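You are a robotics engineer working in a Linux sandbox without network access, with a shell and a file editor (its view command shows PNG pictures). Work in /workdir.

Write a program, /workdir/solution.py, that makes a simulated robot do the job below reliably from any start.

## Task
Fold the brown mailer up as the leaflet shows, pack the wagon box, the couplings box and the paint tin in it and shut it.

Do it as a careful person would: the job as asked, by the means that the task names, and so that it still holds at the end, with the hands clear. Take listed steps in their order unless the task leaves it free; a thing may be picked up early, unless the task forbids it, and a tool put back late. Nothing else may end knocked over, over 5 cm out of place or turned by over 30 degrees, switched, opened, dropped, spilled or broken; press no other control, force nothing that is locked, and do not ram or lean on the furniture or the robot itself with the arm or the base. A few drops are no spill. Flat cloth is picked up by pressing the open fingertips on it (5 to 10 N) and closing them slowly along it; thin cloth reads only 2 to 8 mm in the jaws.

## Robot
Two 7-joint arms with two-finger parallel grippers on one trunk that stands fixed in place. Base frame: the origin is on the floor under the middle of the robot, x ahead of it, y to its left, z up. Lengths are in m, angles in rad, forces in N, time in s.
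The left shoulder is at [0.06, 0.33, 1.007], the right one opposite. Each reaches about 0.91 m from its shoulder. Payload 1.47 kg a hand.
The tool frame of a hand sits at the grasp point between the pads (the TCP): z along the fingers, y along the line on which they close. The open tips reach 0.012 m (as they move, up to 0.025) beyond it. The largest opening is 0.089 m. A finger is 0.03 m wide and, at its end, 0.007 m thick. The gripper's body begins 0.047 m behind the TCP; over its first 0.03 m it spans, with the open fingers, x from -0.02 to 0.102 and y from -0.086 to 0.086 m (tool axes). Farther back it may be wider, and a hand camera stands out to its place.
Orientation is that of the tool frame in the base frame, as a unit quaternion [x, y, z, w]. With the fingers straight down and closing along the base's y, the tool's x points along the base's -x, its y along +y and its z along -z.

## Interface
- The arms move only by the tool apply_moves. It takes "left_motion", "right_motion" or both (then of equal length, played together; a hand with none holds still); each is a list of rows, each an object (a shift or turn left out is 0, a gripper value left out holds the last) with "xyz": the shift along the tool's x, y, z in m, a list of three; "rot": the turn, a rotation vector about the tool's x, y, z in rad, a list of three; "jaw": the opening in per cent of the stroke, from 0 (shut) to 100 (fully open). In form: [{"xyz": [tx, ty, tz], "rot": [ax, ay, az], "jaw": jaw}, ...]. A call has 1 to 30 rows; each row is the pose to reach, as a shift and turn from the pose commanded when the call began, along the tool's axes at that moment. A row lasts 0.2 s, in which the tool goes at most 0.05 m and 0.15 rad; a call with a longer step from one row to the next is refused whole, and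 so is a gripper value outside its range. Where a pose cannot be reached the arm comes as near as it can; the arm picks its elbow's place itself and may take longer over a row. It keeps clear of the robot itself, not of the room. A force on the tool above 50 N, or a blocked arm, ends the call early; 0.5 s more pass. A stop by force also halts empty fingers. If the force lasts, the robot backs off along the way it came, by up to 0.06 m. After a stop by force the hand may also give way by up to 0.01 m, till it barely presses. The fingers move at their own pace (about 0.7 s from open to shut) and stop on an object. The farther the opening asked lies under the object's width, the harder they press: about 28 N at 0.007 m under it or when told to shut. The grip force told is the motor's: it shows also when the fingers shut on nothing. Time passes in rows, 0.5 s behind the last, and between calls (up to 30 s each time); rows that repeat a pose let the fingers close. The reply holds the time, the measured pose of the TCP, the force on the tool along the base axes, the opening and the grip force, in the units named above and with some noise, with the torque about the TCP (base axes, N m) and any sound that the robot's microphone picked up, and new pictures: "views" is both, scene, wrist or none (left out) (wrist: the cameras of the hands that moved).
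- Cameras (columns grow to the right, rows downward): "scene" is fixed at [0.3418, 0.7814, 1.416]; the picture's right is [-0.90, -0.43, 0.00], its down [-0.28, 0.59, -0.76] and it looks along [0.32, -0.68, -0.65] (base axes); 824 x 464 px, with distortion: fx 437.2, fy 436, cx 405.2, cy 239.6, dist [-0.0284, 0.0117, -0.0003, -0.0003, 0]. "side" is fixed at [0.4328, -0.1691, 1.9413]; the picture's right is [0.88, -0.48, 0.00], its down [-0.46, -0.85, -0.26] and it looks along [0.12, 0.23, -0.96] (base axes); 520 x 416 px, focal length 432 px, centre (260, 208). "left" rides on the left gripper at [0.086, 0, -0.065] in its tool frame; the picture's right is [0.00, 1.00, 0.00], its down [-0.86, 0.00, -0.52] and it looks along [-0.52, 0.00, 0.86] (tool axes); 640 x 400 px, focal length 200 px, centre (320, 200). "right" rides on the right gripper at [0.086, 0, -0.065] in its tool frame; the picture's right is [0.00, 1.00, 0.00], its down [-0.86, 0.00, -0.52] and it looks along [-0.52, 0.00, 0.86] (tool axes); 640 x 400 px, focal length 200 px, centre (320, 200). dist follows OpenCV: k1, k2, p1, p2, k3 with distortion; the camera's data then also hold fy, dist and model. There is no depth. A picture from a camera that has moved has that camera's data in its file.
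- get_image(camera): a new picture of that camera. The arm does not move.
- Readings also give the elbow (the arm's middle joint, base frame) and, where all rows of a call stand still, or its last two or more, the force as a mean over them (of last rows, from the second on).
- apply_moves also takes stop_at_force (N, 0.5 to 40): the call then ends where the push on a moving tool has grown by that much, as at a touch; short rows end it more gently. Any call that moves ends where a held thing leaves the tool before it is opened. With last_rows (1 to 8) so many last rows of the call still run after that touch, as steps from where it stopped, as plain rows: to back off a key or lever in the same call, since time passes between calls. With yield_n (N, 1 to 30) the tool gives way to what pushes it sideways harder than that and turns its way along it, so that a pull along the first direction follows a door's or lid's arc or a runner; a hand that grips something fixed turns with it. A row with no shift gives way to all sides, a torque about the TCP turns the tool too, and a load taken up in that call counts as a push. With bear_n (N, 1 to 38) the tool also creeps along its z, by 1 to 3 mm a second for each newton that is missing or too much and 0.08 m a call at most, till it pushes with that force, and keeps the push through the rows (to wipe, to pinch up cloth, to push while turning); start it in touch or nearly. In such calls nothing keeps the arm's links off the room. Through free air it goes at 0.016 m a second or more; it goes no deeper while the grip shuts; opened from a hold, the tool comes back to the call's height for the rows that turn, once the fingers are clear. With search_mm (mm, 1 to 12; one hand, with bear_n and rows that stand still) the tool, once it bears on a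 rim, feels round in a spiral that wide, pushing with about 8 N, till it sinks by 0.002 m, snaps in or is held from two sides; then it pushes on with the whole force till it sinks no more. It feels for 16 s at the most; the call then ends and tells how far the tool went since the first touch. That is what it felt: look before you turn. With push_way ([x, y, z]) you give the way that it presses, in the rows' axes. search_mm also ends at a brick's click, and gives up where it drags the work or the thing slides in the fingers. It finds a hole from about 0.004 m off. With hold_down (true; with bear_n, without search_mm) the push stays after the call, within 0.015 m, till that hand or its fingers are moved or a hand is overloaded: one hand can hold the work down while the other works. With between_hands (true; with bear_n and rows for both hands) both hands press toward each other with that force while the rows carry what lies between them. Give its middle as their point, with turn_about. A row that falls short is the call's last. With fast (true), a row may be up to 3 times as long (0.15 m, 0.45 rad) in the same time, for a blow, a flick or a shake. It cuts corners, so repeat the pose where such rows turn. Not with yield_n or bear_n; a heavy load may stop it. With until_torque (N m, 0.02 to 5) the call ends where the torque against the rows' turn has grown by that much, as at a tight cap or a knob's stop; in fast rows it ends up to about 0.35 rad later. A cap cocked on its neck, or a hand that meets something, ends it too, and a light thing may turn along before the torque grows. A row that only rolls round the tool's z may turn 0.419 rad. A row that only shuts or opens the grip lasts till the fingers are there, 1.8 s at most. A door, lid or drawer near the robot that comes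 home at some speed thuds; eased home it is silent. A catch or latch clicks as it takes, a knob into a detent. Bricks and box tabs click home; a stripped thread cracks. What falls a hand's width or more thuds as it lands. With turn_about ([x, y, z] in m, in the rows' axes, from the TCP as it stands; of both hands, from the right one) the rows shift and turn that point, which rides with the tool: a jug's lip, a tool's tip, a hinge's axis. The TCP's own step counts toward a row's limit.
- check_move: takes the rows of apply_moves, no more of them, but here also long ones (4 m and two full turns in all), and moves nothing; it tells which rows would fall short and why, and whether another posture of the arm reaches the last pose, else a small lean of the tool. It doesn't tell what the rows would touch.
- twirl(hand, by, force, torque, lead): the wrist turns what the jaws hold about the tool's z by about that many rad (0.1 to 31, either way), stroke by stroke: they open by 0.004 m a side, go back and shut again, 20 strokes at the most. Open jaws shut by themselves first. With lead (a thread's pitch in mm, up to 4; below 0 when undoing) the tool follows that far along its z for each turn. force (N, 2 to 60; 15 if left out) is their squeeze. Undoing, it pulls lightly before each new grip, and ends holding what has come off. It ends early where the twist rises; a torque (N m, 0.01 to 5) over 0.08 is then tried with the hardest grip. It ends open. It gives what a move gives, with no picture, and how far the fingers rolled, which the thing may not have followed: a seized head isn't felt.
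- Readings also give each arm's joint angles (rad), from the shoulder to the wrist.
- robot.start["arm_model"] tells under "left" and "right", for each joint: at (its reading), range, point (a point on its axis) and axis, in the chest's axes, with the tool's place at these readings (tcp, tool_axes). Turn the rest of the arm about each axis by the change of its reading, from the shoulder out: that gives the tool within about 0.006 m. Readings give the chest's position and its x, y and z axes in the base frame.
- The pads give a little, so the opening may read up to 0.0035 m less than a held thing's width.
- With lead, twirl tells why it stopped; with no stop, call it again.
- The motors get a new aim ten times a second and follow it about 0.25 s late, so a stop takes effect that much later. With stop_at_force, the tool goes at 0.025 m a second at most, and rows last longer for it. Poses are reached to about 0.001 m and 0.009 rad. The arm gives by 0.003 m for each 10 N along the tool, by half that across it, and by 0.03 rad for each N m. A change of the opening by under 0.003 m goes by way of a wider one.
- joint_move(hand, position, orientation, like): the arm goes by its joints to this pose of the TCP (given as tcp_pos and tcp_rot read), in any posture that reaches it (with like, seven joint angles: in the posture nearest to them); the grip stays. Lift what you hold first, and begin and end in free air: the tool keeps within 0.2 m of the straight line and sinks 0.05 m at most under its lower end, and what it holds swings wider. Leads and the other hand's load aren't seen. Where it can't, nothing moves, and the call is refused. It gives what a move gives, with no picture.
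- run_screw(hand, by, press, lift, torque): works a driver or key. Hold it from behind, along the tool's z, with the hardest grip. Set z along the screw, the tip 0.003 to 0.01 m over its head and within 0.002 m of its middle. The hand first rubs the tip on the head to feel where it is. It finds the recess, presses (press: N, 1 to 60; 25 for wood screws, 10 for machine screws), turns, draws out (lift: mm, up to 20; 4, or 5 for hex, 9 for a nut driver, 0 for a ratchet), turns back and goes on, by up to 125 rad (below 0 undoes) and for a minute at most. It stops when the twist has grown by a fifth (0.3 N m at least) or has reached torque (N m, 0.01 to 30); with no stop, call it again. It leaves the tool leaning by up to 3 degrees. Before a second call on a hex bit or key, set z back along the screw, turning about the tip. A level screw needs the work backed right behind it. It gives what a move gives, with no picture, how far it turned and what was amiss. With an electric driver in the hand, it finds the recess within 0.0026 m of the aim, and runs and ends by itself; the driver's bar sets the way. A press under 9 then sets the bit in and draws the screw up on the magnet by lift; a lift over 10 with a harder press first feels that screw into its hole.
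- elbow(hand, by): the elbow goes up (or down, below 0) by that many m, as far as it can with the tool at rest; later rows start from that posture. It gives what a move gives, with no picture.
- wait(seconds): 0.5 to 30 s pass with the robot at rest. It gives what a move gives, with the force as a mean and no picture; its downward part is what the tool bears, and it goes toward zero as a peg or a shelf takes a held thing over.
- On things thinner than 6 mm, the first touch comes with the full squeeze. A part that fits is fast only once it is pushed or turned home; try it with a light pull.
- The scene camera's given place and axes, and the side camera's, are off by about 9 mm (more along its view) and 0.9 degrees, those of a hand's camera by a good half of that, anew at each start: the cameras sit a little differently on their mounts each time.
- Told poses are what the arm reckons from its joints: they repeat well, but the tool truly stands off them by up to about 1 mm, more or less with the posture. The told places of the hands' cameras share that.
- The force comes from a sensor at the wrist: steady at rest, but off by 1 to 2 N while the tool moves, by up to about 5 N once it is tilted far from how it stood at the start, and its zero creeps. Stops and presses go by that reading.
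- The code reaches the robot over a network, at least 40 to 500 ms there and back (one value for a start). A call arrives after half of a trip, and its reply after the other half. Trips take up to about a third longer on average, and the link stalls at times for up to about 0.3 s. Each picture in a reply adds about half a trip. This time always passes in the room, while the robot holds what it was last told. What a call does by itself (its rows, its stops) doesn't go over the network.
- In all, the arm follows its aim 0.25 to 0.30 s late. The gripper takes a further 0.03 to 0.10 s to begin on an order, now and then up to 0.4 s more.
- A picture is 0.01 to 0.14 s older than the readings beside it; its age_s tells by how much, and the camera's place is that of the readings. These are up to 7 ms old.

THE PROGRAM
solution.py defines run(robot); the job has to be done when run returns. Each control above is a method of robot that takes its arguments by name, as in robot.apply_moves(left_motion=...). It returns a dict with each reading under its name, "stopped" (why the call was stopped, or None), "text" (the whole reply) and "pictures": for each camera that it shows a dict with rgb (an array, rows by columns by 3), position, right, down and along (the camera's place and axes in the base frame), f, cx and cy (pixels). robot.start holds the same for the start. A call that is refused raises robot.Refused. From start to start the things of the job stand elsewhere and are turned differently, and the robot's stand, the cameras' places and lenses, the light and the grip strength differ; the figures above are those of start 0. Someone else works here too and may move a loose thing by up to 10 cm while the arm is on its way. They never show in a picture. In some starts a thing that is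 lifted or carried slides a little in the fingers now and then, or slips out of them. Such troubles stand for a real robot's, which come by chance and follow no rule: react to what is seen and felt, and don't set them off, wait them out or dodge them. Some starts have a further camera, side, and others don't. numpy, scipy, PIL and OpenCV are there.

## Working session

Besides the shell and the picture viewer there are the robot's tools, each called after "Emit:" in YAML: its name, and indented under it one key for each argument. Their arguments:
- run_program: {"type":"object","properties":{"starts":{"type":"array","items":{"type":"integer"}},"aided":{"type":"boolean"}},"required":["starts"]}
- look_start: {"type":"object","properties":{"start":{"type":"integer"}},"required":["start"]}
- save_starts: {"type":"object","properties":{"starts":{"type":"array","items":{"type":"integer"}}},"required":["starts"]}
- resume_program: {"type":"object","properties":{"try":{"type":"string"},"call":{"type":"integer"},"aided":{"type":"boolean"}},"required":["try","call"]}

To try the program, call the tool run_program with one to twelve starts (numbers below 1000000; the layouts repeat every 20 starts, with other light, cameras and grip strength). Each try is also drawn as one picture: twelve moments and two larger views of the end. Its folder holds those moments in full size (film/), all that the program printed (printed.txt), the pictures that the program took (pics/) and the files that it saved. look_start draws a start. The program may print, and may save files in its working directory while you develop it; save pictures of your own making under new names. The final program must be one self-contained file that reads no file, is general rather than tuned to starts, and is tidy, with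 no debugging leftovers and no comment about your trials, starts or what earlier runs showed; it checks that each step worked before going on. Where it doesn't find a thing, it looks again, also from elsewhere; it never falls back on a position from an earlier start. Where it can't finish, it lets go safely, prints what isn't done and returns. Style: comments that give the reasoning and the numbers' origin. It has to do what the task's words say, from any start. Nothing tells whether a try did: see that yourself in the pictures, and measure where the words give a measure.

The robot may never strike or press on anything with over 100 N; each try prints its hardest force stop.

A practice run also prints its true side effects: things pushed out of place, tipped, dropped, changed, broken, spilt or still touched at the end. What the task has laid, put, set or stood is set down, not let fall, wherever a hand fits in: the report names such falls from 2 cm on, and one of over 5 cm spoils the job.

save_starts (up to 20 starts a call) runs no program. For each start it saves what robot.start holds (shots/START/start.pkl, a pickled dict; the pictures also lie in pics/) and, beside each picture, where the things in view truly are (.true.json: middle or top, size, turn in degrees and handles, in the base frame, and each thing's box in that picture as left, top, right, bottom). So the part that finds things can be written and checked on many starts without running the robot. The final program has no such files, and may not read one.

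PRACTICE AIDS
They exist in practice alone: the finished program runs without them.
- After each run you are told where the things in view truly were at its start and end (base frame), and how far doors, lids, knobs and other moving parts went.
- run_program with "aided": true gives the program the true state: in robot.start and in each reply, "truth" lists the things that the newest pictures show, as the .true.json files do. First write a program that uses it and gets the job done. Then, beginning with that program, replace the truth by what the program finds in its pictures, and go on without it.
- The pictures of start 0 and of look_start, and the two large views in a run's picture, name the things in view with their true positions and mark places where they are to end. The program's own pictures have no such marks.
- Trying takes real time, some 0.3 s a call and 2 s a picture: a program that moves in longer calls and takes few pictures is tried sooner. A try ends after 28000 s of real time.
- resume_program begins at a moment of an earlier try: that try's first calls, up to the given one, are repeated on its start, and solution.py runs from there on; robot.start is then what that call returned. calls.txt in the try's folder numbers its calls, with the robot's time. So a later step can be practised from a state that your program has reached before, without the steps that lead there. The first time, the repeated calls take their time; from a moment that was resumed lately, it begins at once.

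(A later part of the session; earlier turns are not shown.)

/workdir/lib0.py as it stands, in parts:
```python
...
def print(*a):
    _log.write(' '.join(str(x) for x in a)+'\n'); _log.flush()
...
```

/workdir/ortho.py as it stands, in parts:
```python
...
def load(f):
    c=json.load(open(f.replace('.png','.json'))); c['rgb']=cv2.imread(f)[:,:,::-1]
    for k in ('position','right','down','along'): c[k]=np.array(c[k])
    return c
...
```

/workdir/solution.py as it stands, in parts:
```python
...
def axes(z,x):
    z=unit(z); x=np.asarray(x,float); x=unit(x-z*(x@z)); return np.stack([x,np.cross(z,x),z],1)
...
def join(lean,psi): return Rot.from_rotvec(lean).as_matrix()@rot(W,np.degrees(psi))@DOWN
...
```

```bash
cd /workdir; cat kin.py; cat exp.py; ls runs; cat shots/4/*.true.json | head -150
```

```text
import numpy as np, pickle
from scipy.spatial.transform import Rotation as Rot
from scipy.spatial import cKDTree
import cv2
np.set_printoptions(precision=1,suppress=True,linewidth=200)
S0=pickle.load(open('/workdir/shots/4/start.pkl','rb'))
U,V,W=np.eye(3)
def unit(v): v=np.asarray(v,float); return v/np.linalg.norm(v)
def rot(axis,deg): return Rot.from_rotvec(unit(axis)*np.radians(deg)).as_matrix()
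def axes(z,x):
    z=unit(z); x=np.asarray(x,float); x=unit(x-z*(x@z)); return np.stack([x,np.cross(z,x),z],1)
def tip_len(w): return 59.1+np.sqrt(55**2-(w/2-9)**2)+61-150
def rod(a,t):
    K=np.array([[0,-a[2],a[1]],[a[2],0,-a[0]],[-a[1],a[0],0]]); return np.eye(3)+np.sin(t)*K+(1-np.cos(t))*K@K
class Arm:
    def __init__(s,h):
        m=S0['arm_model'][h]; s.h=h; s.q0=np.array(m['at']); s.lim=np.array(m['range'])
        s.P=np.array(m['point'])*1000+[0,0,1007]; s.A=np.array([unit(a) for a in m['axis']])
        s.p=np.array(m['tcp'])*1000+[0,0,1007]; s.R=Rot.from_matrix(np.array(m['tool_axes']).T).as_matrix()
    def fk(s,q):
        R=np.eye(3); t=np.zeros(3); P=[];A=[]
        for i in range(7):
            p=R@s.P[i]+t; a=R@s.A[i]; P.append(p); A.append(a)
            Q=rod(a,q[i]-s.q0[i]); R=Q@R; t=Q@(t-p)+p
        return R@s.p+t,R@s.R,np.array(P),np.array(A)
    def ik(s,p,R,q,n=40,pull=0.0):
        q=np.array(q,float)
        for it in range(n):
            x,Q,P,A=s.fk(q)
            e=np.r_[(p-x)/300,Rot.from_matrix(R@Q.T).as_rotvec()]
            J=np.vstack([np.cross(A,x-P).T/300,A.T])
            Ji=J.T@np.linalg.inv(J@J.T+1e-3*np.eye(6))
            g=np.zeros(7); g[2]=-q[2]*pull
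            d=Ji@e+(np.eye(7)-Ji@J)@g
            q=q+d*min(1,0.3/(abs(d).max()+1e-9)); q[:6]=np.clip(q[:6],s.lim[:6,0],s.lim[:6,1])
            if abs(e).max()<1e-4 and (it>8 or not pull): break
        x,Q,P,A=s.fk(q)
        return q,np.linalg.norm(p-x)+300*np.linalg.norm(Rot.from_matrix(R@Q.T).as_rotvec())
ARM={h:Arm(h) for h in ('left','right')}
def solve(h,p,R):
    a=ARM[h]; sg=1 if h=='right' else -1
    d=p-R[:,2]*250-a.P[0]
    q=np.array([sg*np.arctan2(d[1],d[0]),0,0,1.6,0,1.3,0.]); q[3]=a.q0[3]
    q,e=a.ik(p,R,q,80,0.3); q[6]=(q[6]+np.pi)%(2*np.pi)-np.pi
    return q,e
# ---- card
def outline():
    def arc(c,r,a0,a1): return [(c[0]+r*np.cos(a),c[1]+r*np.sin(a)) for a in np.radians(np.linspace(a0,a1,5))]
    P={}
    rect=lambda u0,u1,v0,v1:[(u0,v0),(u1,v0),(u1,v1),(u0,v1)]
    P['base']=(None,None,None,rect(-93.2,93.2,-56.5,56.5))
    P['fw']=('base',(0,-56.5),-U,rect(-90,90,-117.5,-56.5))
    P['bw']=('base',(0,56.5),U,rect(-90,90,56.5,117.5))
    P['l']=('bw',(0,117.5),U,rect(-82,82,117.5,227.1))
    P['tf']=('l',(0,227.1),U,[(-78.5,227.1),(78.5,227.1)]+arc((56.5,260),22,0,90)+arc((-56.5,260),22,90,180))
    for n,s in (('r',1),('l',-1)):
        m=lambda pts,t=1:[(s*u,t*v) for u,v in pts]
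        ear=[(90,59.5),(139,59.5),(143,63),(143,102),(117,116),(90,116)]
        P[n+'fe']=('fw',(s*90,0),-s*V,m(ear,-1)); P[n+'be']=('bw',(s*90,0),-s*V,m(ear))
        P[n+'ow']=('base',(s*93.2,0),-s*V,m(rect(93.2,154.2,-58,58)))
        P[n+'wt']=(n+'ow',(s*154.2,0),-s*V,m(rect(154.2,161.3,-54,54)))
        P[n+'iw']=(n+'wt',(s*161.3,0),-s*V,m([(161.3,-54),(221,-51.5),(221,51.5),(161.3,54)]))
        P[n+'lw']=('l',(s*82,0),-s*V,m([(82,121),(100,126),(115,141),(134.5,168),(134.5,204),(82,221)]))
    return P
PANELS=outline()
def card(ang):
    T={}
    for n,(par,piv,ax,pts) in PANELS.items():
        if par is None: T[n]=(np.eye(3),np.zeros(3)); continue
        R,t=T[par]; Q=rot(ax,ang.get(n,0)); c=np.array([*piv,1.5]); T[n]=(R@Q,R@(c-Q@c)+t)
    return T
def panel_pts(n,T): R,t=T[n]; return np.c_[np.array(PANELS[n][3]),np.full(len(PANELS[n][3]),1.5)]@R.T+t
def dist_panel(X,n,T):
    R,t=T[n]; L=(X-t)@R; poly=np.array(PANELS[n][3],float)
    a=poly; b=np.roll(poly,-1,0); e=b-a
    d=L[:,None,:2]-a; k=np.clip((d*e).sum(-1)/(e*e).sum(-1),0,1)
    dd=np.linalg.norm(d-k[...,None]*e,axis=-1).min(1)
    cr=e[:,0]*d[...,1]-e[:,1]*d[...,0]; ins=(cr>=0).all(1)|(cr<=0).all(1)
    dd[ins]=0
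    return np.hypot(dd,np.maximum(abs(L[:,2]-1.5)-1.5,0))
# ---- hand: convex parts in the tool frame (mm, TCP origin)
def hand_parts(w):
    t=tip_len(w); parts={}
    for s,n in ((1,'f+'),(-1,'f-')):
        y=w/2
        parts[n]=[(x,s*(y+a),t+b) for x in (-15,15) for a,b in ((0,0),(5.5,0),(10,-30),(14,-42),(0,-42))]
        parts['k'+n[1]]=[(x,s*a,b) for x in (-15,15) for a,b in ((y,t-42),(y+14,t-40),(y+35,t-57),(y+38,t-68),(45,-95),(12,-90))]
    parts['palm']=[(x*a,y*b,z) for x in (-1,1) for y in (-1,1) for a,b,z in ((20,35,-47),(25,50,-62),(30,52,-90))]
    cyl=lambda r,z:[(r*np.cos(a),r*np.sin(a),z) for a in np.arange(12)*np.pi/6]
    parts['body']=[(x*30,y*52,-90) for x in (-1,1) for y in (-1,1)]+cyl(38,-125)+cyl(38,-150)
    parts['wrist']=cyl(42,-150)+cyl(46,-285)
    parts['box']=[(x,y,z) for x in (-60,-28) for y in (-22,22) for z in (-128,-85)]
    parts['cam']=[(x,y,z) for x in (70,102) for y in (-22,22) for z in (-82,-50)]
    parts['arm']=[(x,y,z) for y in (-8,8) for x,z in ((75,-78),(88,-78),(30,-135),(30,-150))]
    return {k:np.array(v,float) for k,v in parts.items()}
from scipy.spatial import ConvexHull
from functools import lru_cache
@lru_cache(None)
def hand_cloud(w):
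    out={}
    for k,v in hand_parts(w).items():
        pts=[]
        for tri in ConvexHull(v).simplices:
            a,b,c=v[tri]; n=int(max(np.linalg.norm(a-b),np.linalg.norm(a-c),np.linalg.norm(b-c))/(3 if k[0]=='f' else 6))+1
            i,j=np.meshgrid(np.arange(n+1),np.arange(n+1)); m=i+j<=n
            pts.append(a+np.outer(i[m],b-a)/n+np.outer(j[m],c-a)/n)
        p=np.vstack(pts); _,ix=np.unique(np.round(p/(2 if k[0]=='f' else 4)),axis=0,return_index=True); out[k]=np.vstack([p[ix],v])
    return out
def cloud(pose):
    p,R,w=pose; return {k:v@R.T+p for k,v in hand_cloud(int(round(w))).items()}
def report(tag,ang,L=None,Rr=None,places=((380,170,-90),),near=8):
    T=card(ang); out=[]; C={}
    for h,pose in (('left',L),('right',Rr)):
        if pose is None: continue
        c=C[h]=cloud(pose); s=h[0].upper()+':'
        for k,X in c.items():
            if X[:,2].min()<near and k[0]!='f': s+=f' {k}/table {X[:,2].min():.0f}'
            for n in PANELS:
                d=dist_panel(X,n,T).min()
                if d<near and not(n=='base' and k[0]=='f'): s+=f' {k}/{n} {d:.0f}'
        for x,y,yaw in places:
            A=rot(W,yaw); q,e=solve(h,A@pose[0]+[x,y,740],A@pose[1])
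            s+=f' [j7 {q[6]:.1f} j6 {q[5]:.1f} j5 {q[4]:.1f} j4 {q[3]:.1f}'+(f' MISS {e:.0f}' if e>1 else '')+']'
        out.append(s)
    if len(C)==2:
        best=min((cKDTree(a).query(b)[0].min(),ka,kb) for ka,a in C['left'].items() for kb,b in C['right'].items() if np.linalg.norm(a.mean(0)-b.mean(0))<220) if np.linalg.norm(L[0]-Rr[0])<200 else (99,'','')
        out.append(f'hands {best[0]:.0f} {best[1]}/{best[2]}')
    print(tag,*out,sep='\n    ')
def draw(frames,name='pics/t.png',S=1.25):
    rows=[]
    for tag,ang,L,Rr in frames:
        T=card(ang); tiles=[]
        for (a,b,d,o) in ((U,V,W,(270,300)),(U,W,-V,(270,340)),(V,W,U,(240,340))):
            im=np.full((int(480/S),int(540/S),3),255,np.uint8); items=[]
            pr=lambda X:np.int32(np.c_[o[0]+X@a,o[1]-X@b]/S*16)
            for n in PANELS: X=panel_pts(n,T); items.append((X.mean(0)@d,pr(X),(60,120,190)))
            for pose,col in ((L,(0,160,0)),(Rr,(220,0,0))):
                if pose is None: continue
                for k,v in hand_parts(pose[2]).items():
                    X=v@pose[1].T+pose[0]; items.append((X.mean(0)@d,cv2.convexHull(pr(X))[:,0],col))
            for _,p,col in items: cv2.polylines(im,[p],True,col,1,cv2.LINE_AA,4)
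            cv2.putText(im,str(tag),(3,14),0,0.5,(0,0,0)); tiles.append(im)
        rows.append(np.hstack(tiles))
    cv2.imwrite(name,np.vstack(rows))
def tipat(p,R,w=0,side=0):
    return np.asarray(p,float)-R@[0,side*w/2,tip_len(w)],R,w
if __name__=='__main__':
    for h in ARM:
        a=ARM[h]; print(a.fk(a.q0)[0],solve(h,a.p,a.R),a.q0)
    d=pickle.load(open('/workdir/shots/0/start.pkl','rb'))
    for h in ARM: print(ARM[h].fk(d[h+'_joint angles'])[0],d[h+'_tcp_pos'])
def run(robot):
    g=Rig(robot); g.frame_truth()
    p,R=g.meas('left'); H=[(p+3*W,R)]
    R0=axes(-W,U)
    def say(t):
        print(t,'t',g.o['time'],'F',g.force('right')[1:],g.angles(),g.o['stopped'] or '')
    P=lambda a,r,b: tipat((30,-56.5-r*np.cos(np.radians(a))-5*np.sin(np.radians(a)),1.5+r*np.sin(np.radians(a))),rot(U,b)@R0)
    g.go(left=H,right=[P(12,110,35)],step=8)
    g.go(left=H,right=[P(10,75,35),P(15,52,35)],step=8); say('in')
    last=15
    for a,t in ((90,0),(90,20),(120,0),(140,0),(155,0),(155,20)):
        b=35
        g.go(left=H,right=[P(x,52,b) for x in list(np.arange(last,a,15))+[a]],step=12); say(a)
        for i in range(t//5): g.go(left=H,right=[P(a,52,b)]*23)
        if t: say('  held')
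        last=max(30,a-75)
        g.go(left=H,right=[P(x,52,b) for x in list(np.arange(a-15,last,-15))+[last]],step=12); say('   rel')
    g.wait(30); g.say('30s',[])
002_start0
003_start12
004_start4
005_start4
006_start4
007_start4
008_start4
009_start18
010_start4
011_start3
012_start4
013_start4
014_start4
015_start4
016_start4
017_start4
018_start4
019_start4
020_start4
021_start4
022_start4
023_start4
024_start4
025_start4
026_start4
027_start4cat: 'shots/4/*.true.json': No such file or directory
```

View /workdir/start0/pics/000_scene.png

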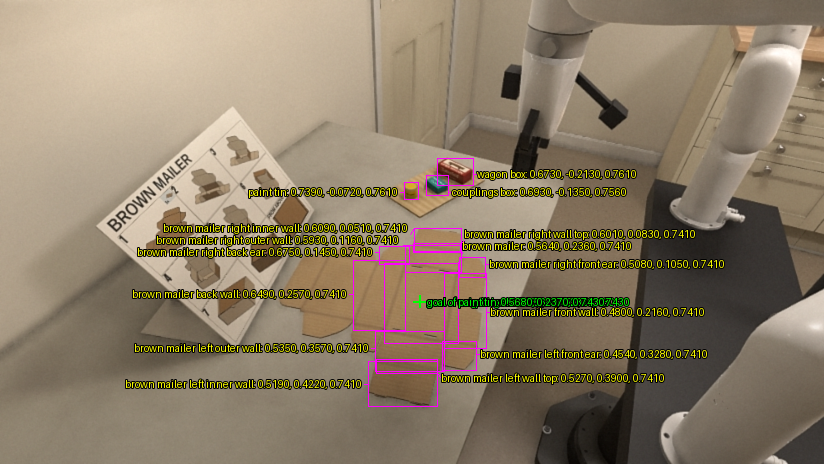

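```bash
cd /workdir; ls shots/4 shots/4/pics; cat show_truth.py; cat ortho.py; ls pics; python3 -c "
import json,glob
f=sorted(glob.glob('shots/4/pics/*scene*.true.json'))[0]
d=json.load(open(f))
print(type(d))
for t in (d if isinstance(d,list) else d.get('things',d)): print(t)
"
```

```text
shots/4:
pics
start.pkl

shots/4/pics:
000_left.json
000_left.png
000_left.true.json
000_right.json
000_right.png
000_right.true.json
000_scene.json
000_scene.png
000_scene.true.json
000_side.json
000_side.png
000_side.true.json
import json,glob,pickle
for s in range(20):
    th={}
    for f in glob.glob(f'shots/{s}/pics/*.true.json'):
        for t in json.load(open(f))['things']: th[t['name']]=t
    d=pickle.load(open(f'shots/{s}/start.pkl','rb'))
    print(s,list(d['pictures']),d['left_tcp_pos'],d['right_tcp_pos'],d['chest position'], d['pictures']['scene']['position'])
    for n,t in th.items():
        if 'size' in t: print('   ',n,t.get('centre',t.get('top')),t['size'],t['yaw'])
    print('    ',[n.replace('brown mailer ','') for n,t in th.items() if 'size' not in t])
import numpy as np, cv2, json, glob
def load(f):
    c=json.load(open(f.replace('.png','.json'))); c['rgb']=cv2.imread(f)[:,:,::-1]
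    for k in ('position','right','down','along'): c[k]=np.array(c[k])
    return c
def project(c,P):
    d=P-c['position']; z=d@c['along']; x=d@c['right']/z; y=d@c['down']/z
    if 'dist' in c:
        k1,k2,p1,p2,k3=c['dist']; r=x*x+y*y; g=1+k1*r+k2*r*r+k3*r**3
        x,y=x*g+2*p1*x*y+p2*(r+2*x*x),y*g+p1*(r+2*y*y)+2*p2*x*y
    return np.stack([c['cx']+c['f']*x,c['cy']+c.get('fy',c['f'])*y],-1)
if __name__=='__main__':
    fs=sorted(glob.glob('runs/003_start12/pics/*_left.png'))[1:7]
    c0=np.array([0.374,0.158,0.743]); yaw=-15.2
    f=np.array([np.cos(np.radians(yaw)),np.sin(np.radians(yaw)),0]); l=np.array([-f[1],f[0],0])
    S=3
    U,V=np.meshgrid(np.arange(-240*S,240*S)/S/1000,np.arange(300*S,-130*S,-1)/S/1000)
    P=c0+V[...,None]*f-U[...,None]*l
    out=np.zeros(U.shape+(3,),np.uint8); best=np.full(U.shape,9.)
    for fn in fs:
        c=load(fn); uv=project(c,P).astype(np.float32)-0.5
        im=cv2.remap(c['rgb'],uv[...,0],uv[...,1],cv2.INTER_CUBIC)
        d=np.linalg.norm(P-c['position'],axis=-1)
        ok=(uv[...,0]>1)&(uv[...,0]<638)&(uv[...,1]>1)&(uv[...,1]<232)&(d<best)&((P-c['position'])@c['along']>0)
        out[ok]=im[ok]; best[ok]=d[ok]
    for k in range(-240,241,20):
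        cv2.line(out,((k+240)*S,0),((k+240)*S,12),(0,0,255),1); cv2.putText(out,str(k),((k+240)*S-12,26),0,0.4,(0,0,255))
    for k in range(-120,301,20):
        cv2.line(out,(0,(300-k)*S),(12,(300-k)*S),(0,0,255),1); cv2.putText(out,str(k),(14,(300-k)*S+4),0,0.4,(0,0,255))
    cv2.imwrite('pics/ortho.png',out[:,:,::-1])
all_left_0.png
all_left_1.png
all_scene_0.png
all_scene_1.png
e002.png
e004.png
e007.png
e009.png
e011.png
lay0.png
lay1.png
leaf.png
ortho.png
t.png
<class 'dict'>
{'name': 'brown mailer', 'centre': [0.45, 0.115, 0.741], 'size': [0.186, 0.113, 0.003], 'yaw': -64.0, 'tilt': 0, 'foot_top_z': [0.74, 0.743], 'box': [321, 196, 417, 275]}
{'name': 'wagon box', 'centre': [0.698, -0.181, 0.761], 'size': [0.092, 0.042, 0.03], 'yaw': -59.0, 'tilt': 0, 'foot_top_z': [0.746, 0.776], 'box': [492, 330, 558, 400]}
{'name': 'brown mailer inside', 'top': [0.453, 0.116, 0.743], 'size': [0.142, 0.086], 'yaw': -64.0}
{'name': 'couplings box', 'centre': [0.632, -0.226, 0.756], 'size': [0.052, 0.036, 0.02], 'yaw': -70.0, 'tilt': 0, 'foot_top_z': [0.746, 0.766], 'box': [459, 370, 499, 414]}
{'name': 'paint tin', 'centre': [0.556, -0.243, 0.761], 'size': [0.034, 0.034, 0.03], 'yaw': -63.0, 'tilt': 0, 'foot_top_z': [0.746, 0.776], 'box': [411, 382, 437, 415]}
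{'name': 'brown mailer left outer wall', 'centre': [0.395, 0.226, 0.741], 'moves': 'turns', 'axis': [0.9, 0.44, 0.0], 'pivot': [0.409, 0.199, 0.741], 'now': -0.0, 'shut_open': [90.0, 0.0], 'box': [312, 178, 377, 210]}
{'name': 'brown mailer left back ear', 'centre': [0.476, 0.255, 0.741], 'handles': [[0.464, 0.271, 0.741]], 'moves': 'turns', 'axis': [0.9, 0.44, 0.0], 'pivot': [0.489, 0.234, 0.741], 'now': 0.0, 'shut_open': [90.0, 0.0], 'box': [370, 176, 404, 196]}
{'name': 'brown mailer left wall top', 'centre': [0.381, 0.257, 0.741], 'moves': 'turns', 'axis': [0.9, 0.44, 0.0], 'pivot': [0.382, 0.254, 0.741], 'now': 0.0, 'shut_open': [90.0, 0.0], 'box': [313, 177, 364, 191]}
{'name': 'brown mailer back wall', 'centre': [0.528, 0.153, 0.741], 'moves': 'turns', 'axis': [0.44, -0.9, 0.0], 'pivot': [0.5, 0.139, 0.741], 'now': -0.0, 'shut_open': [90.0, 0.0], 'box': [378, 189, 448, 255]}
{'name': 'brown mailer left front ear', 'centre': [0.322, 0.181, 0.741], 'handles': [[0.317, 0.2, 0.741]], 'moves': 'turns', 'axis': [0.9, 0.44, 0.0], 'pivot': [0.331, 0.157, 0.741], 'now': -0.0, 'shut_open': [90.0, 0.0], 'box': [289, 196, 320, 219]}
{'name': 'brown mailer front wall', 'centre': [0.372, 0.077, 0.741], 'moves': 'turns', 'axis': [-0.44, 0.9, 0.0], 'pivot': [0.399, 0.09, 0.741], 'now': 0.0, 'shut_open': [90.0, 0.0], 'box': [292, 211, 355, 284]}
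{'name': 'brown mailer left inner wall', 'centre': [0.366, 0.287, 0.741], 'handles': [[0.356, 0.307, 0.741]], 'moves': 'turns', 'axis': [0.9, 0.44, 0.0], 'pivot': [0.379, 0.26, 0.741], 'now': 0.0, 'shut_open': [90.0, 0.0], 'box': [305, 162, 363, 190]}
{'name': 'brown mailer left lid wing', 'centre': [0.56, 0.284, 0.741], 'handles': [[0.561, 0.309, 0.741]], 'moves': 'turns', 'axis': [0.9, 0.44, 0.0], 'pivot': [0.567, 0.263, 0.741], 'now': 0.0, 'shut_open': [90.0, 0.0], 'box': [408, 167, 453, 191]}
{'name': 'brown mailer lid', 'centre': [0.605, 0.19, 0.741], 'moves': 'turns', 'axis': [0.44, -0.9, 0.0], 'pivot': [0.555, 0.166, 0.741], 'now': -0.0, 'shut_open': [90.0, 0.0], 'box': [408, 177, 498, 242]}
{'name': 'brown mailer right outer wall', 'centre': [0.504, 0.003, 0.741], 'moves': 'turns', 'axis': [-0.9, -0.44, 0.0], 'pivot': [0.49, 0.031, 0.741], 'now': -0.0, 'shut_open': [90.0, 0.0], 'box': [356, 256, 433, 301]}
{'name': 'brown mailer right back ear', 'centre': [0.577, 0.049, 0.741], 'handles': [[0.582, 0.03, 0.741]], 'moves': 'turns', 'axis': [-0.9, -0.44, 0.0], 'pivot': [0.568, 0.072, 0.741], 'now': 0.0, 'shut_open': [90.0, 0.0], 'box': [418, 245, 452, 273]}
```

View /workdir/pics/lay0.png

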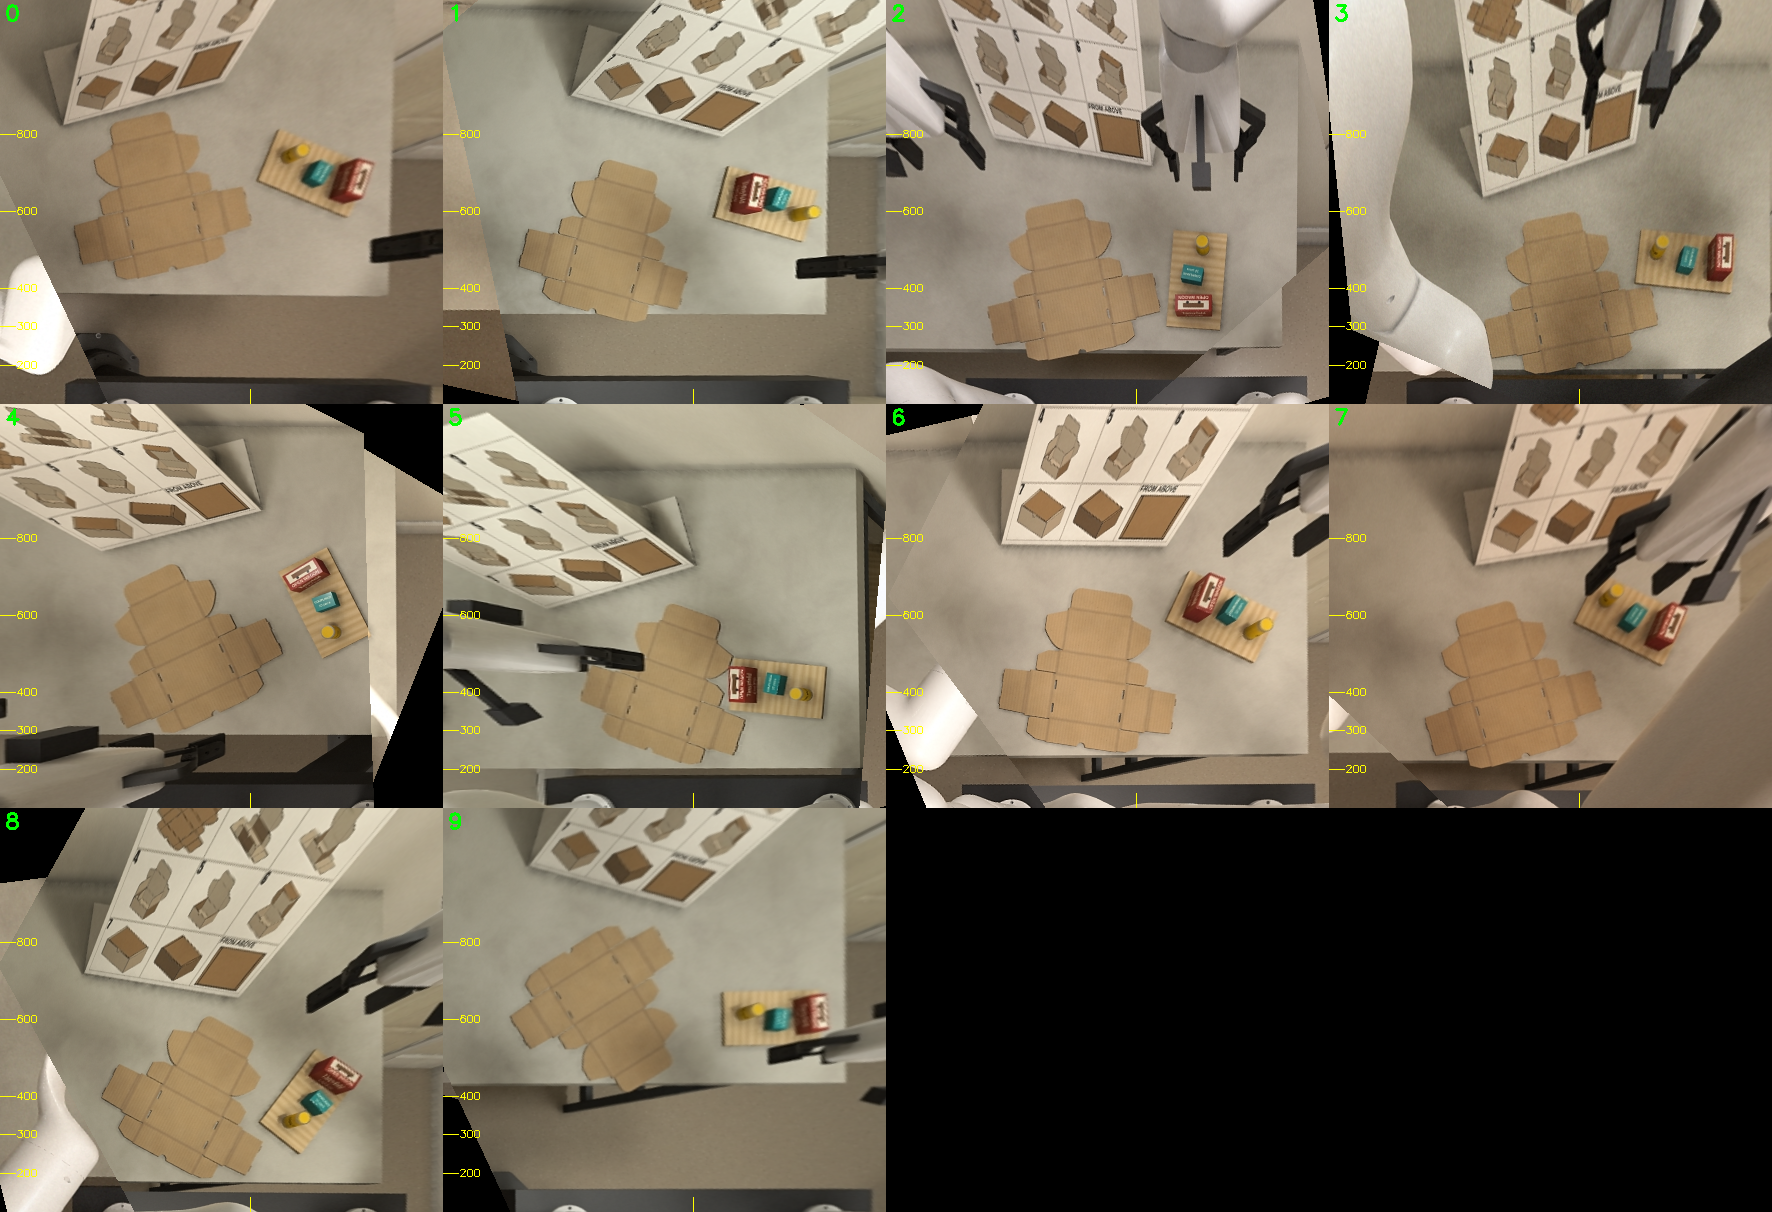

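View /workdir/pics/lay1.png

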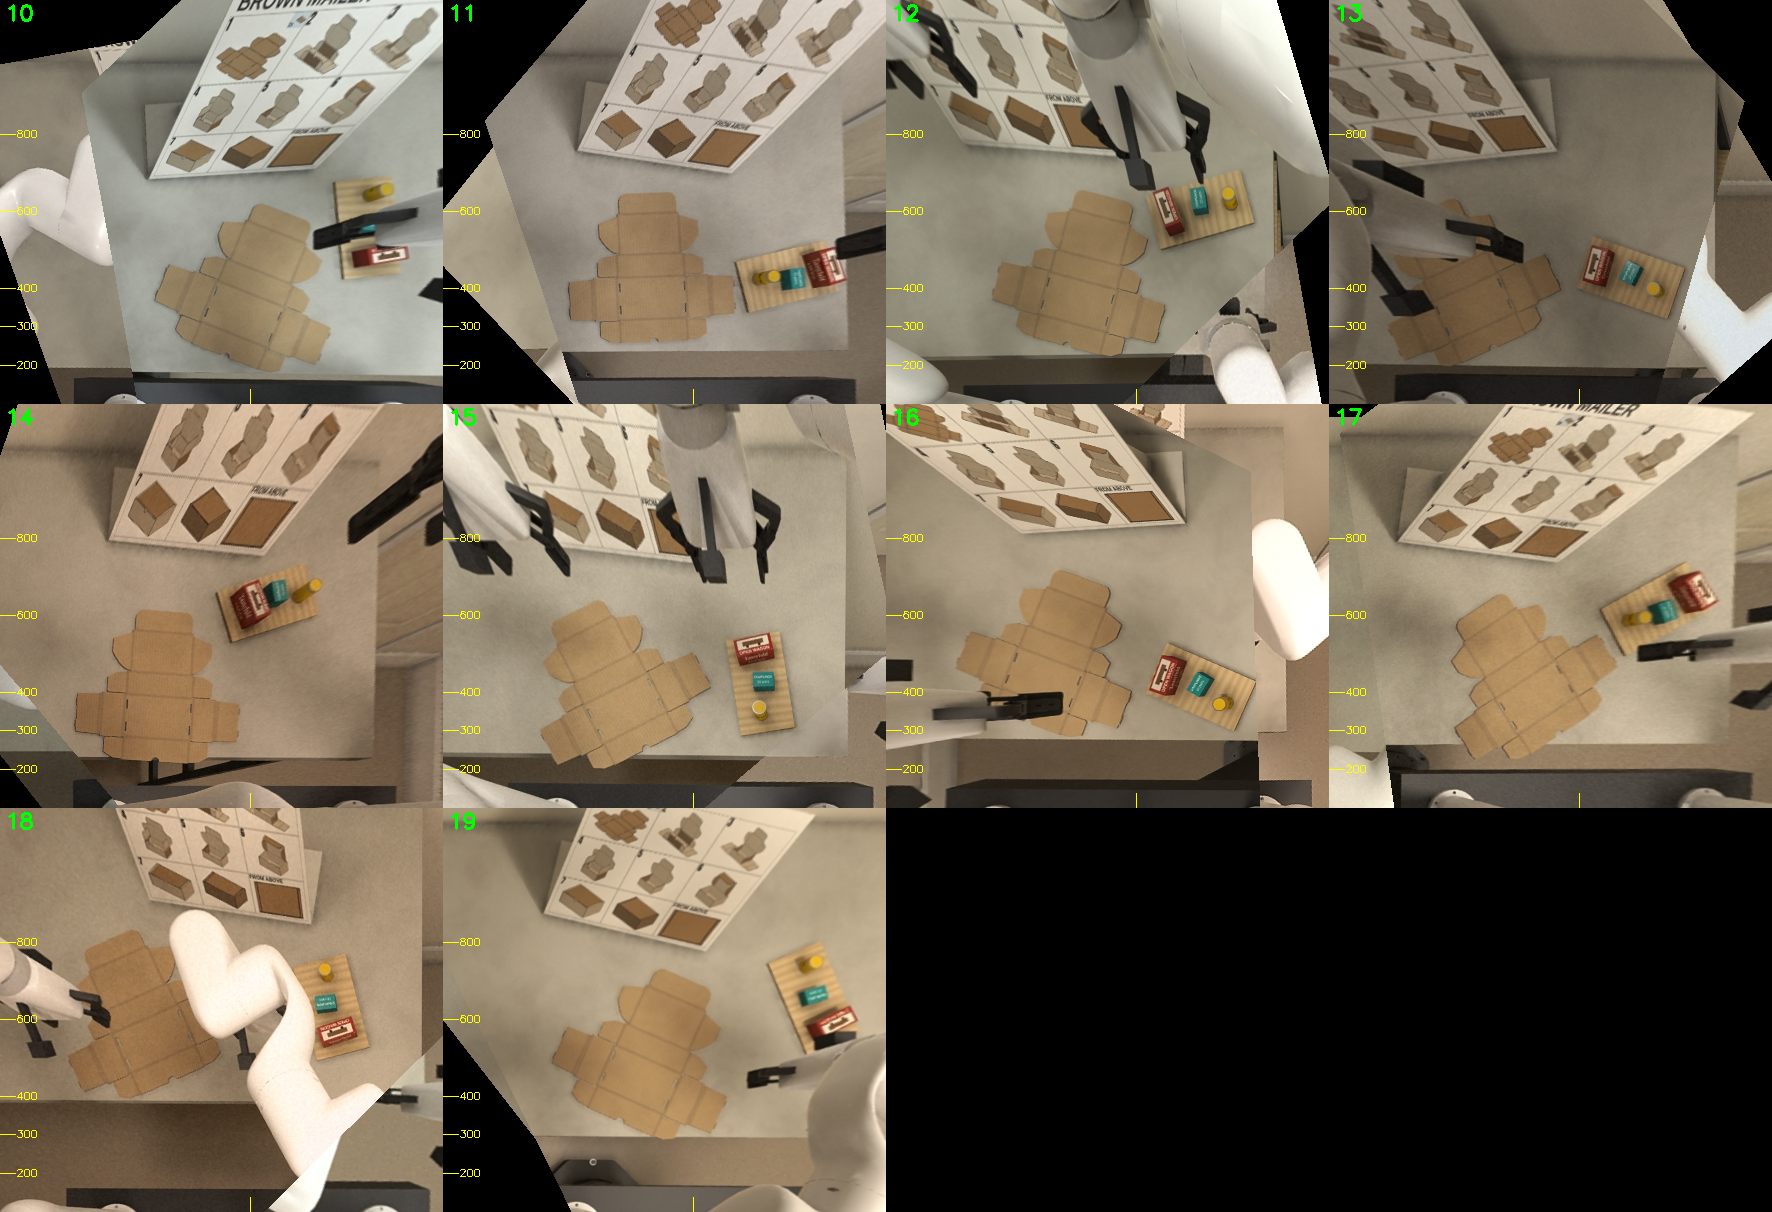

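View /workdir/pics/leaf.png

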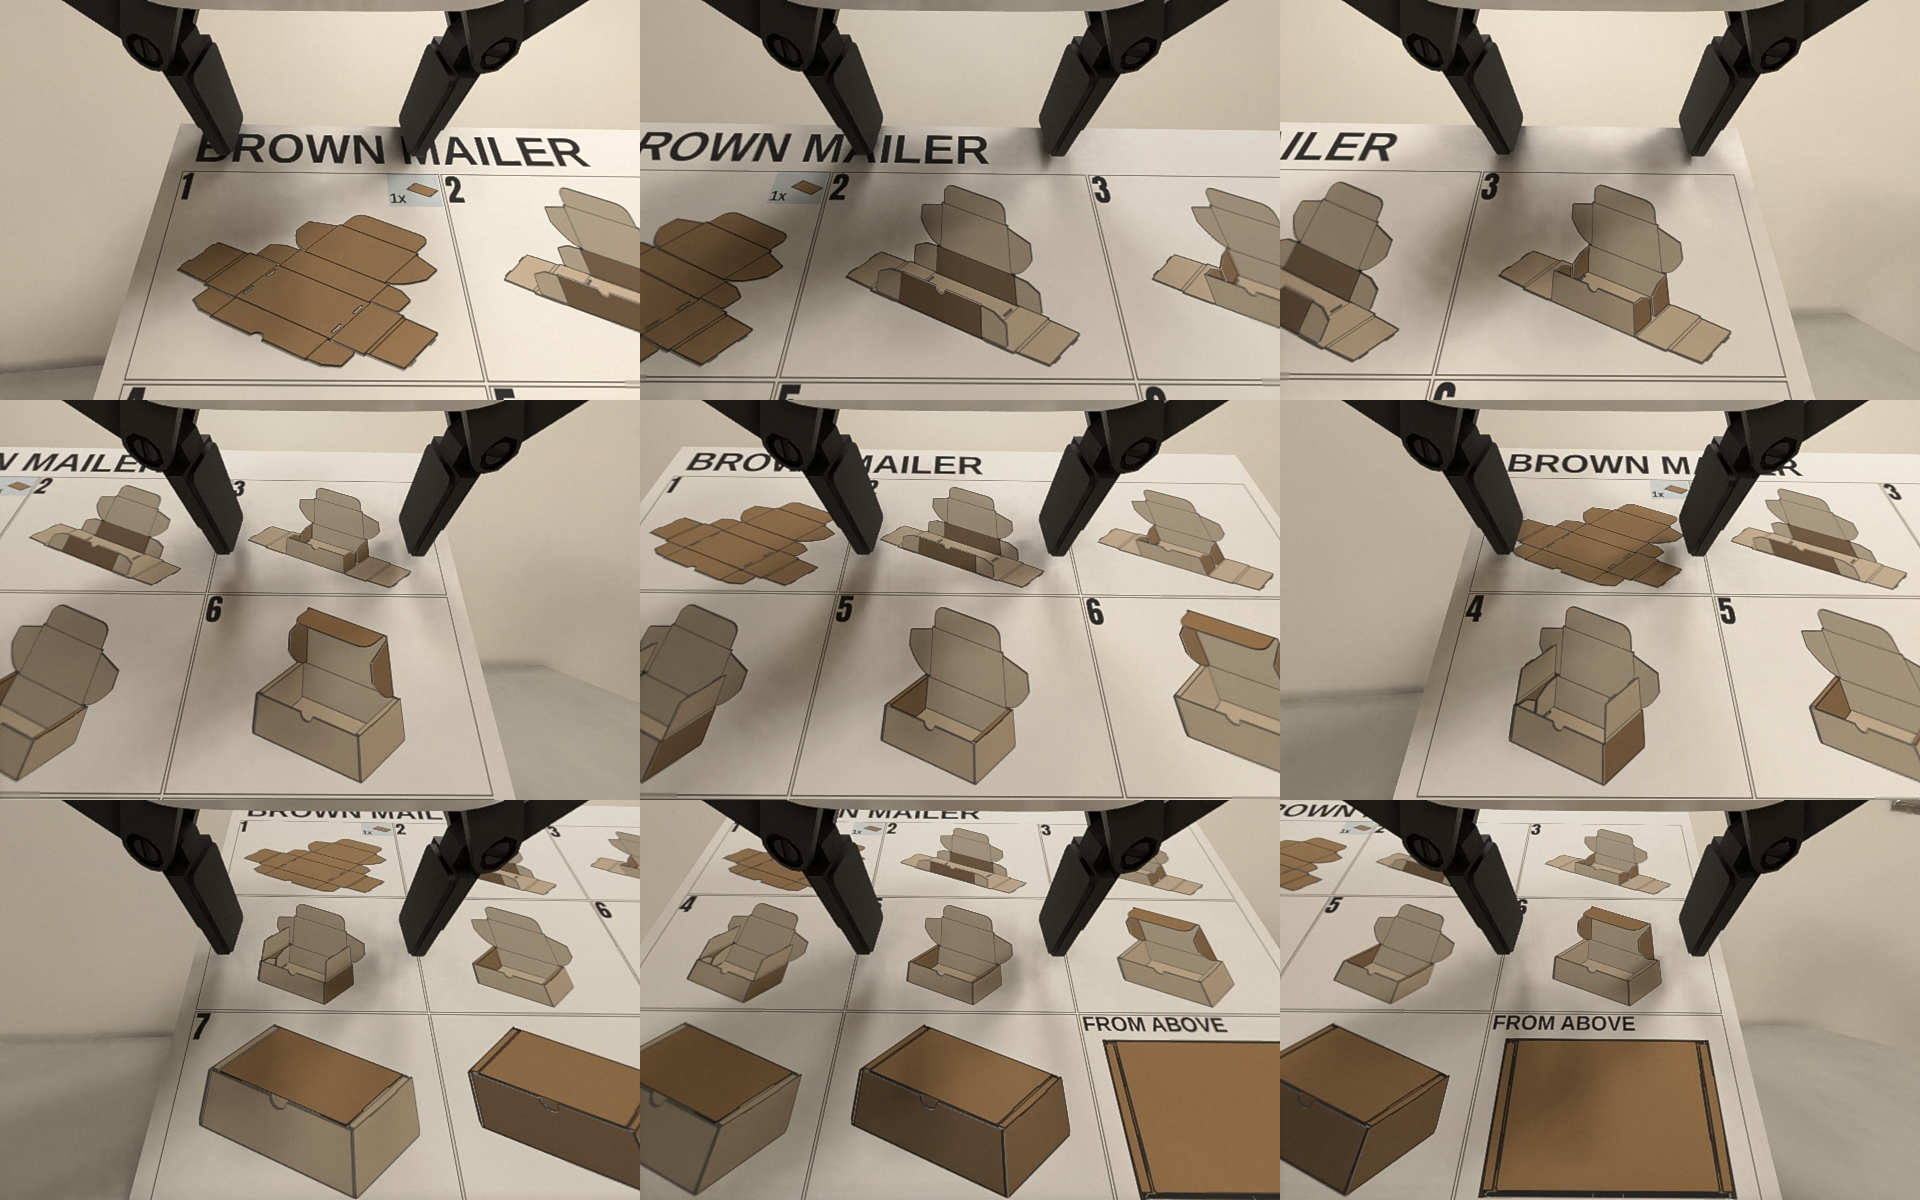

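```bash
mkdir -p /workdir/src; cd /workdir/src
cat > a_geom.py <<'EOF'
from collections import namedtuple

import cv2
import numpy as np
from scipy.spatial.transform import Rotation

HANDS = ("left", "right")
U, V, W = np.eye(3)
OPEN = 89.0  # largest opening of the jaws
CARD = 3.0  # thickness of the card

# A hand's pose: place of the TCP, tool axes as columns, opening of the jaws.
Pose = namedtuple("Pose", "p R w")


class Trouble(Exception):
    """A step did not go as planned."""


def unit(v):
    v = np.asarray(v, float)
    return v / np.linalg.norm(v)


def rot(axis, degrees):
    return Rotation.from_rotvec(unit(axis) * np.radians(degrees)).as_matrix()


def sin(degrees):
    return np.sin(np.radians(degrees))


def cos(degrees):
    return np.cos(np.radians(degrees))


def wrap(degrees, period=360):
    return (degrees + period / 2) % period - period / 2


def heading(v):
    return np.degrees(np.arctan2(v[1], v[0]))


def tool(camera, lean=0.0, toward=U):
    """Tool axes: fingers down and the camera on the side `camera`, then the
    wrist leant by `lean` degrees toward the level direction `toward`."""
    x = unit(camera)
    return rot(np.cross(W, toward), lean) @ np.stack([x, np.cross(-W, x), -W], 1)


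def tip_length(w):
    """How far the tips reach beyond the TCP: the fingers swing on links 55 mm
    long, which gives the data sheet's 12 mm when open and 24.5 mm when shut."""
    return np.sqrt(55 ** 2 - (w / 2 - 9) ** 2) - 29.9


def tip_at(point, R, w=0.0, toward=None):
    """The pose with the middle between the tips at `point`, or, given a
    direction, with the tip of the pad that lies on that side."""
    side = 0 if toward is None else np.sign(R[:, 1] @ toward)
    return Pose(np.asarray(point, float) - R @ [0, side * w / 2, tip_length(w)], R, w)


def shifted(pose, by):
    return Pose(pose.p + by, pose.R, pose.w)


def between(a, b, t):
    turn = Rotation.from_matrix(b.R @ a.R.T).as_rotvec()
    return Pose(a.p + (b.p - a.p) * t, Rotation.from_rotvec(turn * t).as_matrix() @ a.R, a.w + (b.w - a.w) * t)


def angle_between(a, b):
    return np.degrees(Rotation.from_matrix(b.R @ a.R.T).magnitude())

EOF
cat > b_rig.py <<'EOF'

class Rig:
    """Moves the two hands. Poses are in mm in the work frame, which is set on the mailer."""

    def __init__(self, robot):
        self.robot = robot
        self.reading = robot.start
        self.origin, self.axes = np.zeros(3), np.eye(3)
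        self.told = {hand: self.sensed_in_base(hand) for hand in HANDS}
        self.pressing = set()

    def to_base(self, pose):
        return Pose(self.origin + self.axes @ pose.p, self.axes @ pose.R, pose.w)

    def from_base(self, pose):
        return Pose(self.axes.T @ (pose.p - self.origin), self.axes.T @ pose.R, pose.w)

    def sensed_in_base(self, hand):
        return Pose(np.array(self.reading[hand + "_tcp_pos"]) * 1000,
                    Rotation.from_quat(self.reading[hand + "_tcp_rot"]).as_matrix(),
                    float(np.clip(self.reading[hand + "_gripper_width"] * 1000, 0, OPEN)))

    def sensed(self, hand):
        return self.from_base(self.sensed_in_base(hand))

    def aim(self, hand):
        return self.from_base(self.told[hand])

    def force(self, hand):
        return self.axes.T @ np.array(self.reading[hand + "_force"])

    def settle(self, hand):
        """Count further moves from where the hand is; right only while it bears on nothing."""
        self.told[hand] = self.sensed_in_base(hand)._replace(w=self.told[hand].w)

    def move(self, left=None, right=None, step=45.0, **options):
        """Take the hands through their poses in step with each other, `step` mm and at most
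        8 degrees a row (the limits are 50 mm and 8.6 degrees). False if the robot stopped."""
        ways = {hand: [way] if isinstance(way, Pose) else list(way)
                for hand, way in zip(HANDS, (left, right)) if way is not None}
        for hand in self.pressing:  # without rows an arm would ease off
            ways.setdefault(hand, [self.aim(hand)])
        last = {hand: self.aim(hand) for hand in ways}
        rows = []
        for i in range(max(len(way) for way in ways.values())):
            goal = {hand: way[min(i, len(way) - 1)] for hand, way in ways.items()}
            count = max(max(np.linalg.norm(goal[h].p - last[h].p) / step, angle_between(last[h], goal[h]) / 8)
                        for h in ways)
            count = max(1, int(np.ceil(count - 1e-6)))
            rows += [{h: between(last[h], goal[h], k / count) for h in ways} for k in range(1, count + 1)]
            last = goal
        for first in range(0, len(rows), 30):
            part = rows[first:first + 30]
            motions = {}
            for hand in ways:
                p, R, _ = self.aim(hand)
                motions[hand + "_motion"] = [
                    {"xyz": list(R.T @ (row[hand].p - p) / 1000),
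                     "rot": list(Rotation.from_matrix(R.T @ row[hand].R).as_rotvec()),
                     "jaw": float(np.clip(row[hand].w / OPEN * 100, 0, 100))} for row in part]
            self.reading = self.robot.apply_moves(**motions, **options)
            for hand in ways:
                self.told[hand] = self.to_base(part[-1][hand])
            if self.reading["stopped"]:
                for hand in ways:
                    self.settle(hand)
                return False
        return True

    def go(self, left=None, right=None, **options):
        """A move that must not be stopped."""
        if not self.move(left, right, **options):
            raise Trouble("a move was stopped: %s" % self.reading["stopped"])

    def swing(self, hand, start, goal, wrist=None):
        """Poses from start to goal that roll the way round on which the hand's camera never
        points at its own shoulder: there the last joint is at its limit."""
        shoulder = self.from_base(Pose(np.array([60, 330 if hand == "left" else -330, 1007]), np.eye(3), 0)).p

        def split(pose, near):
            z = pose.R[:, 2]
            axis = np.cross(-W, z)
            lean = axis / max(np.linalg.norm(axis), 1e-9) * np.arctan2(np.linalg.norm(axis), -z[2])
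            out = heading(pose.p - 200 * z - shoulder) + near
            return lean, out + wrap(heading(Rotation.from_rotvec(-lean).apply(pose.R[:, 0])) - out)

        (lean0, roll0), (lean1, roll1) = split(start, wrist or 0), split(goal, 0)
        count = int(abs(roll1 - roll0) / 90) + 1
        return [between(start, goal, t)._replace(
            R=Rotation.from_rotvec(lean0 + (lean1 - lean0) * t).as_matrix()
            @ tool(rot(W, roll0 + (roll1 - roll0) * t) @ U)) for t in np.arange(1, count + 1) / count]

    def wrist(self, hand):
        """How far the camera is rolled from pointing away from the shoulder, in degrees."""
        return np.degrees(self.reading[hand + "_joint angles"][6]) * (1 if hand == "left" else -1)

    def fly(self, left=None, right=None, **options):
        """Through free air to these poses."""
        ways = {hand: self.swing(hand, self.aim(hand), goal, self.wrist(hand))
                for hand, goal in zip(HANDS, (left, right)) if goal is not None}
        self.go(**ways, **options)
        for hand in ways:
            self.settle(hand)

EOF
cat > y_dev.py <<'EOF'

np.set_printoptions(precision=1, suppress=True, linewidth=200)
_log = open('log.txt', 'w')
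def log(*a):
    _log.write(' '.join(str(x) for x in a) + '\n'); _log.flush()
TRUTH = {}
def note(o):
    for t in o.get('truth', []) or []: TRUTH[t['name'].replace('brown mailer ', '')] = t
def truth_frame(g):
    note(g.reading)
    t = TRUTH['brown mailer']; g.origin = np.array([t['centre'][0] * 1000, t['centre'][1] * 1000, 740.]); g.axes = rot(W, t['yaw'])
def truth_angles(g):
    note(g.reading)
    return {''.join(w[0] for w in n.split()): t['now'] for n, t in TRUTH.items() if 'now' in t}
def say(g, tag, hands=HANDS):
    o = g.reading; note(o)
    tr = sorted(o.get('truth', []) or [], key=lambda t: t['name'])
    a = ' '.join(f"{''.join(w[0] for w in t['name'].split()[2:])}={t['now']:.0f}" for t in tr if 'now' in t and abs(t['now']) > .9)
    m = ' '.join(f"M{np.round(g.axes.T @ (np.array(t['centre']) * 1000 - g.origin))} {wrap(t['yaw'] - heading(g.axes[:, 0])):.0f} {t['tilt']}" for t in tr if t['name'] == 'brown mailer')
    snd = [l for l in o.get('text', '').split('\n') if 'click' in l or 'thud' in l]
    log(f"{tag} t={o['time']:.0f}", *[f"{h[0].upper()} e{g.sensed(h).p - g.aim(h).p} F{g.force(h)} w{g.sensed(h).w:.0f}" for h in hands], '|', a, m, '|', o.get('stopped') or '', *snd)
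EOF
cat > ../exp.py <<'EOF'
def run(robot):
    import time
    t0=time.time()
    g=Rig(robot); truth_frame(g)
    log('origin',g.origin,heading(g.axes[:,0]),t0)
    R=tool(g.axes.T@[0,1,0])
    g.fly(left=tip_at((0,30,260),R,OPEN),views='wrist'); say(g,'look',['left'])
    R=tool(-U if R[0,0]<0 else U)
    g.fly(left=tip_at((0,0,15),R,OPEN))
    P=tip_at((0,0,3-4),R,OPEN)
    g.go(left=P,step=8); say(g,'press',['left'])
    g.go(left=shifted(P,-30*U),step=8); say(g,'drag',['left'])
    g.go(left=tip_at((-30,0,-1),rot(W,20)@R,OPEN),step=8); say(g,'turn',['left'])
    g.go(left=shifted(g.aim('left'),150*W),views='wrist'); say(g,'up',['left'])
    log('wall',time.time()-t0)
EOF
cat > ../mk <<'EOF'
#!/bin/bash
cd /workdir; cat src/[a-x]_*.py src/y_dev.py exp.py > solution.py; python3 -m py_compile solution.py && echo built; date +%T
EOF
chmod +x ../mk; ../mk; cat ../lg
```

```text
built
12:22:27
#!/bin/bash
d=$(ls -d runs/* | tail -${1:-1} | head -1); echo $d; sed -E 's/ [a-z]+=-?0\.[0-2]\b//g; s/: the force on the tool changed.*//; s/ w0.0//g; s/\[ +/[/g; s/  +/ /g' $d/log.txt
```

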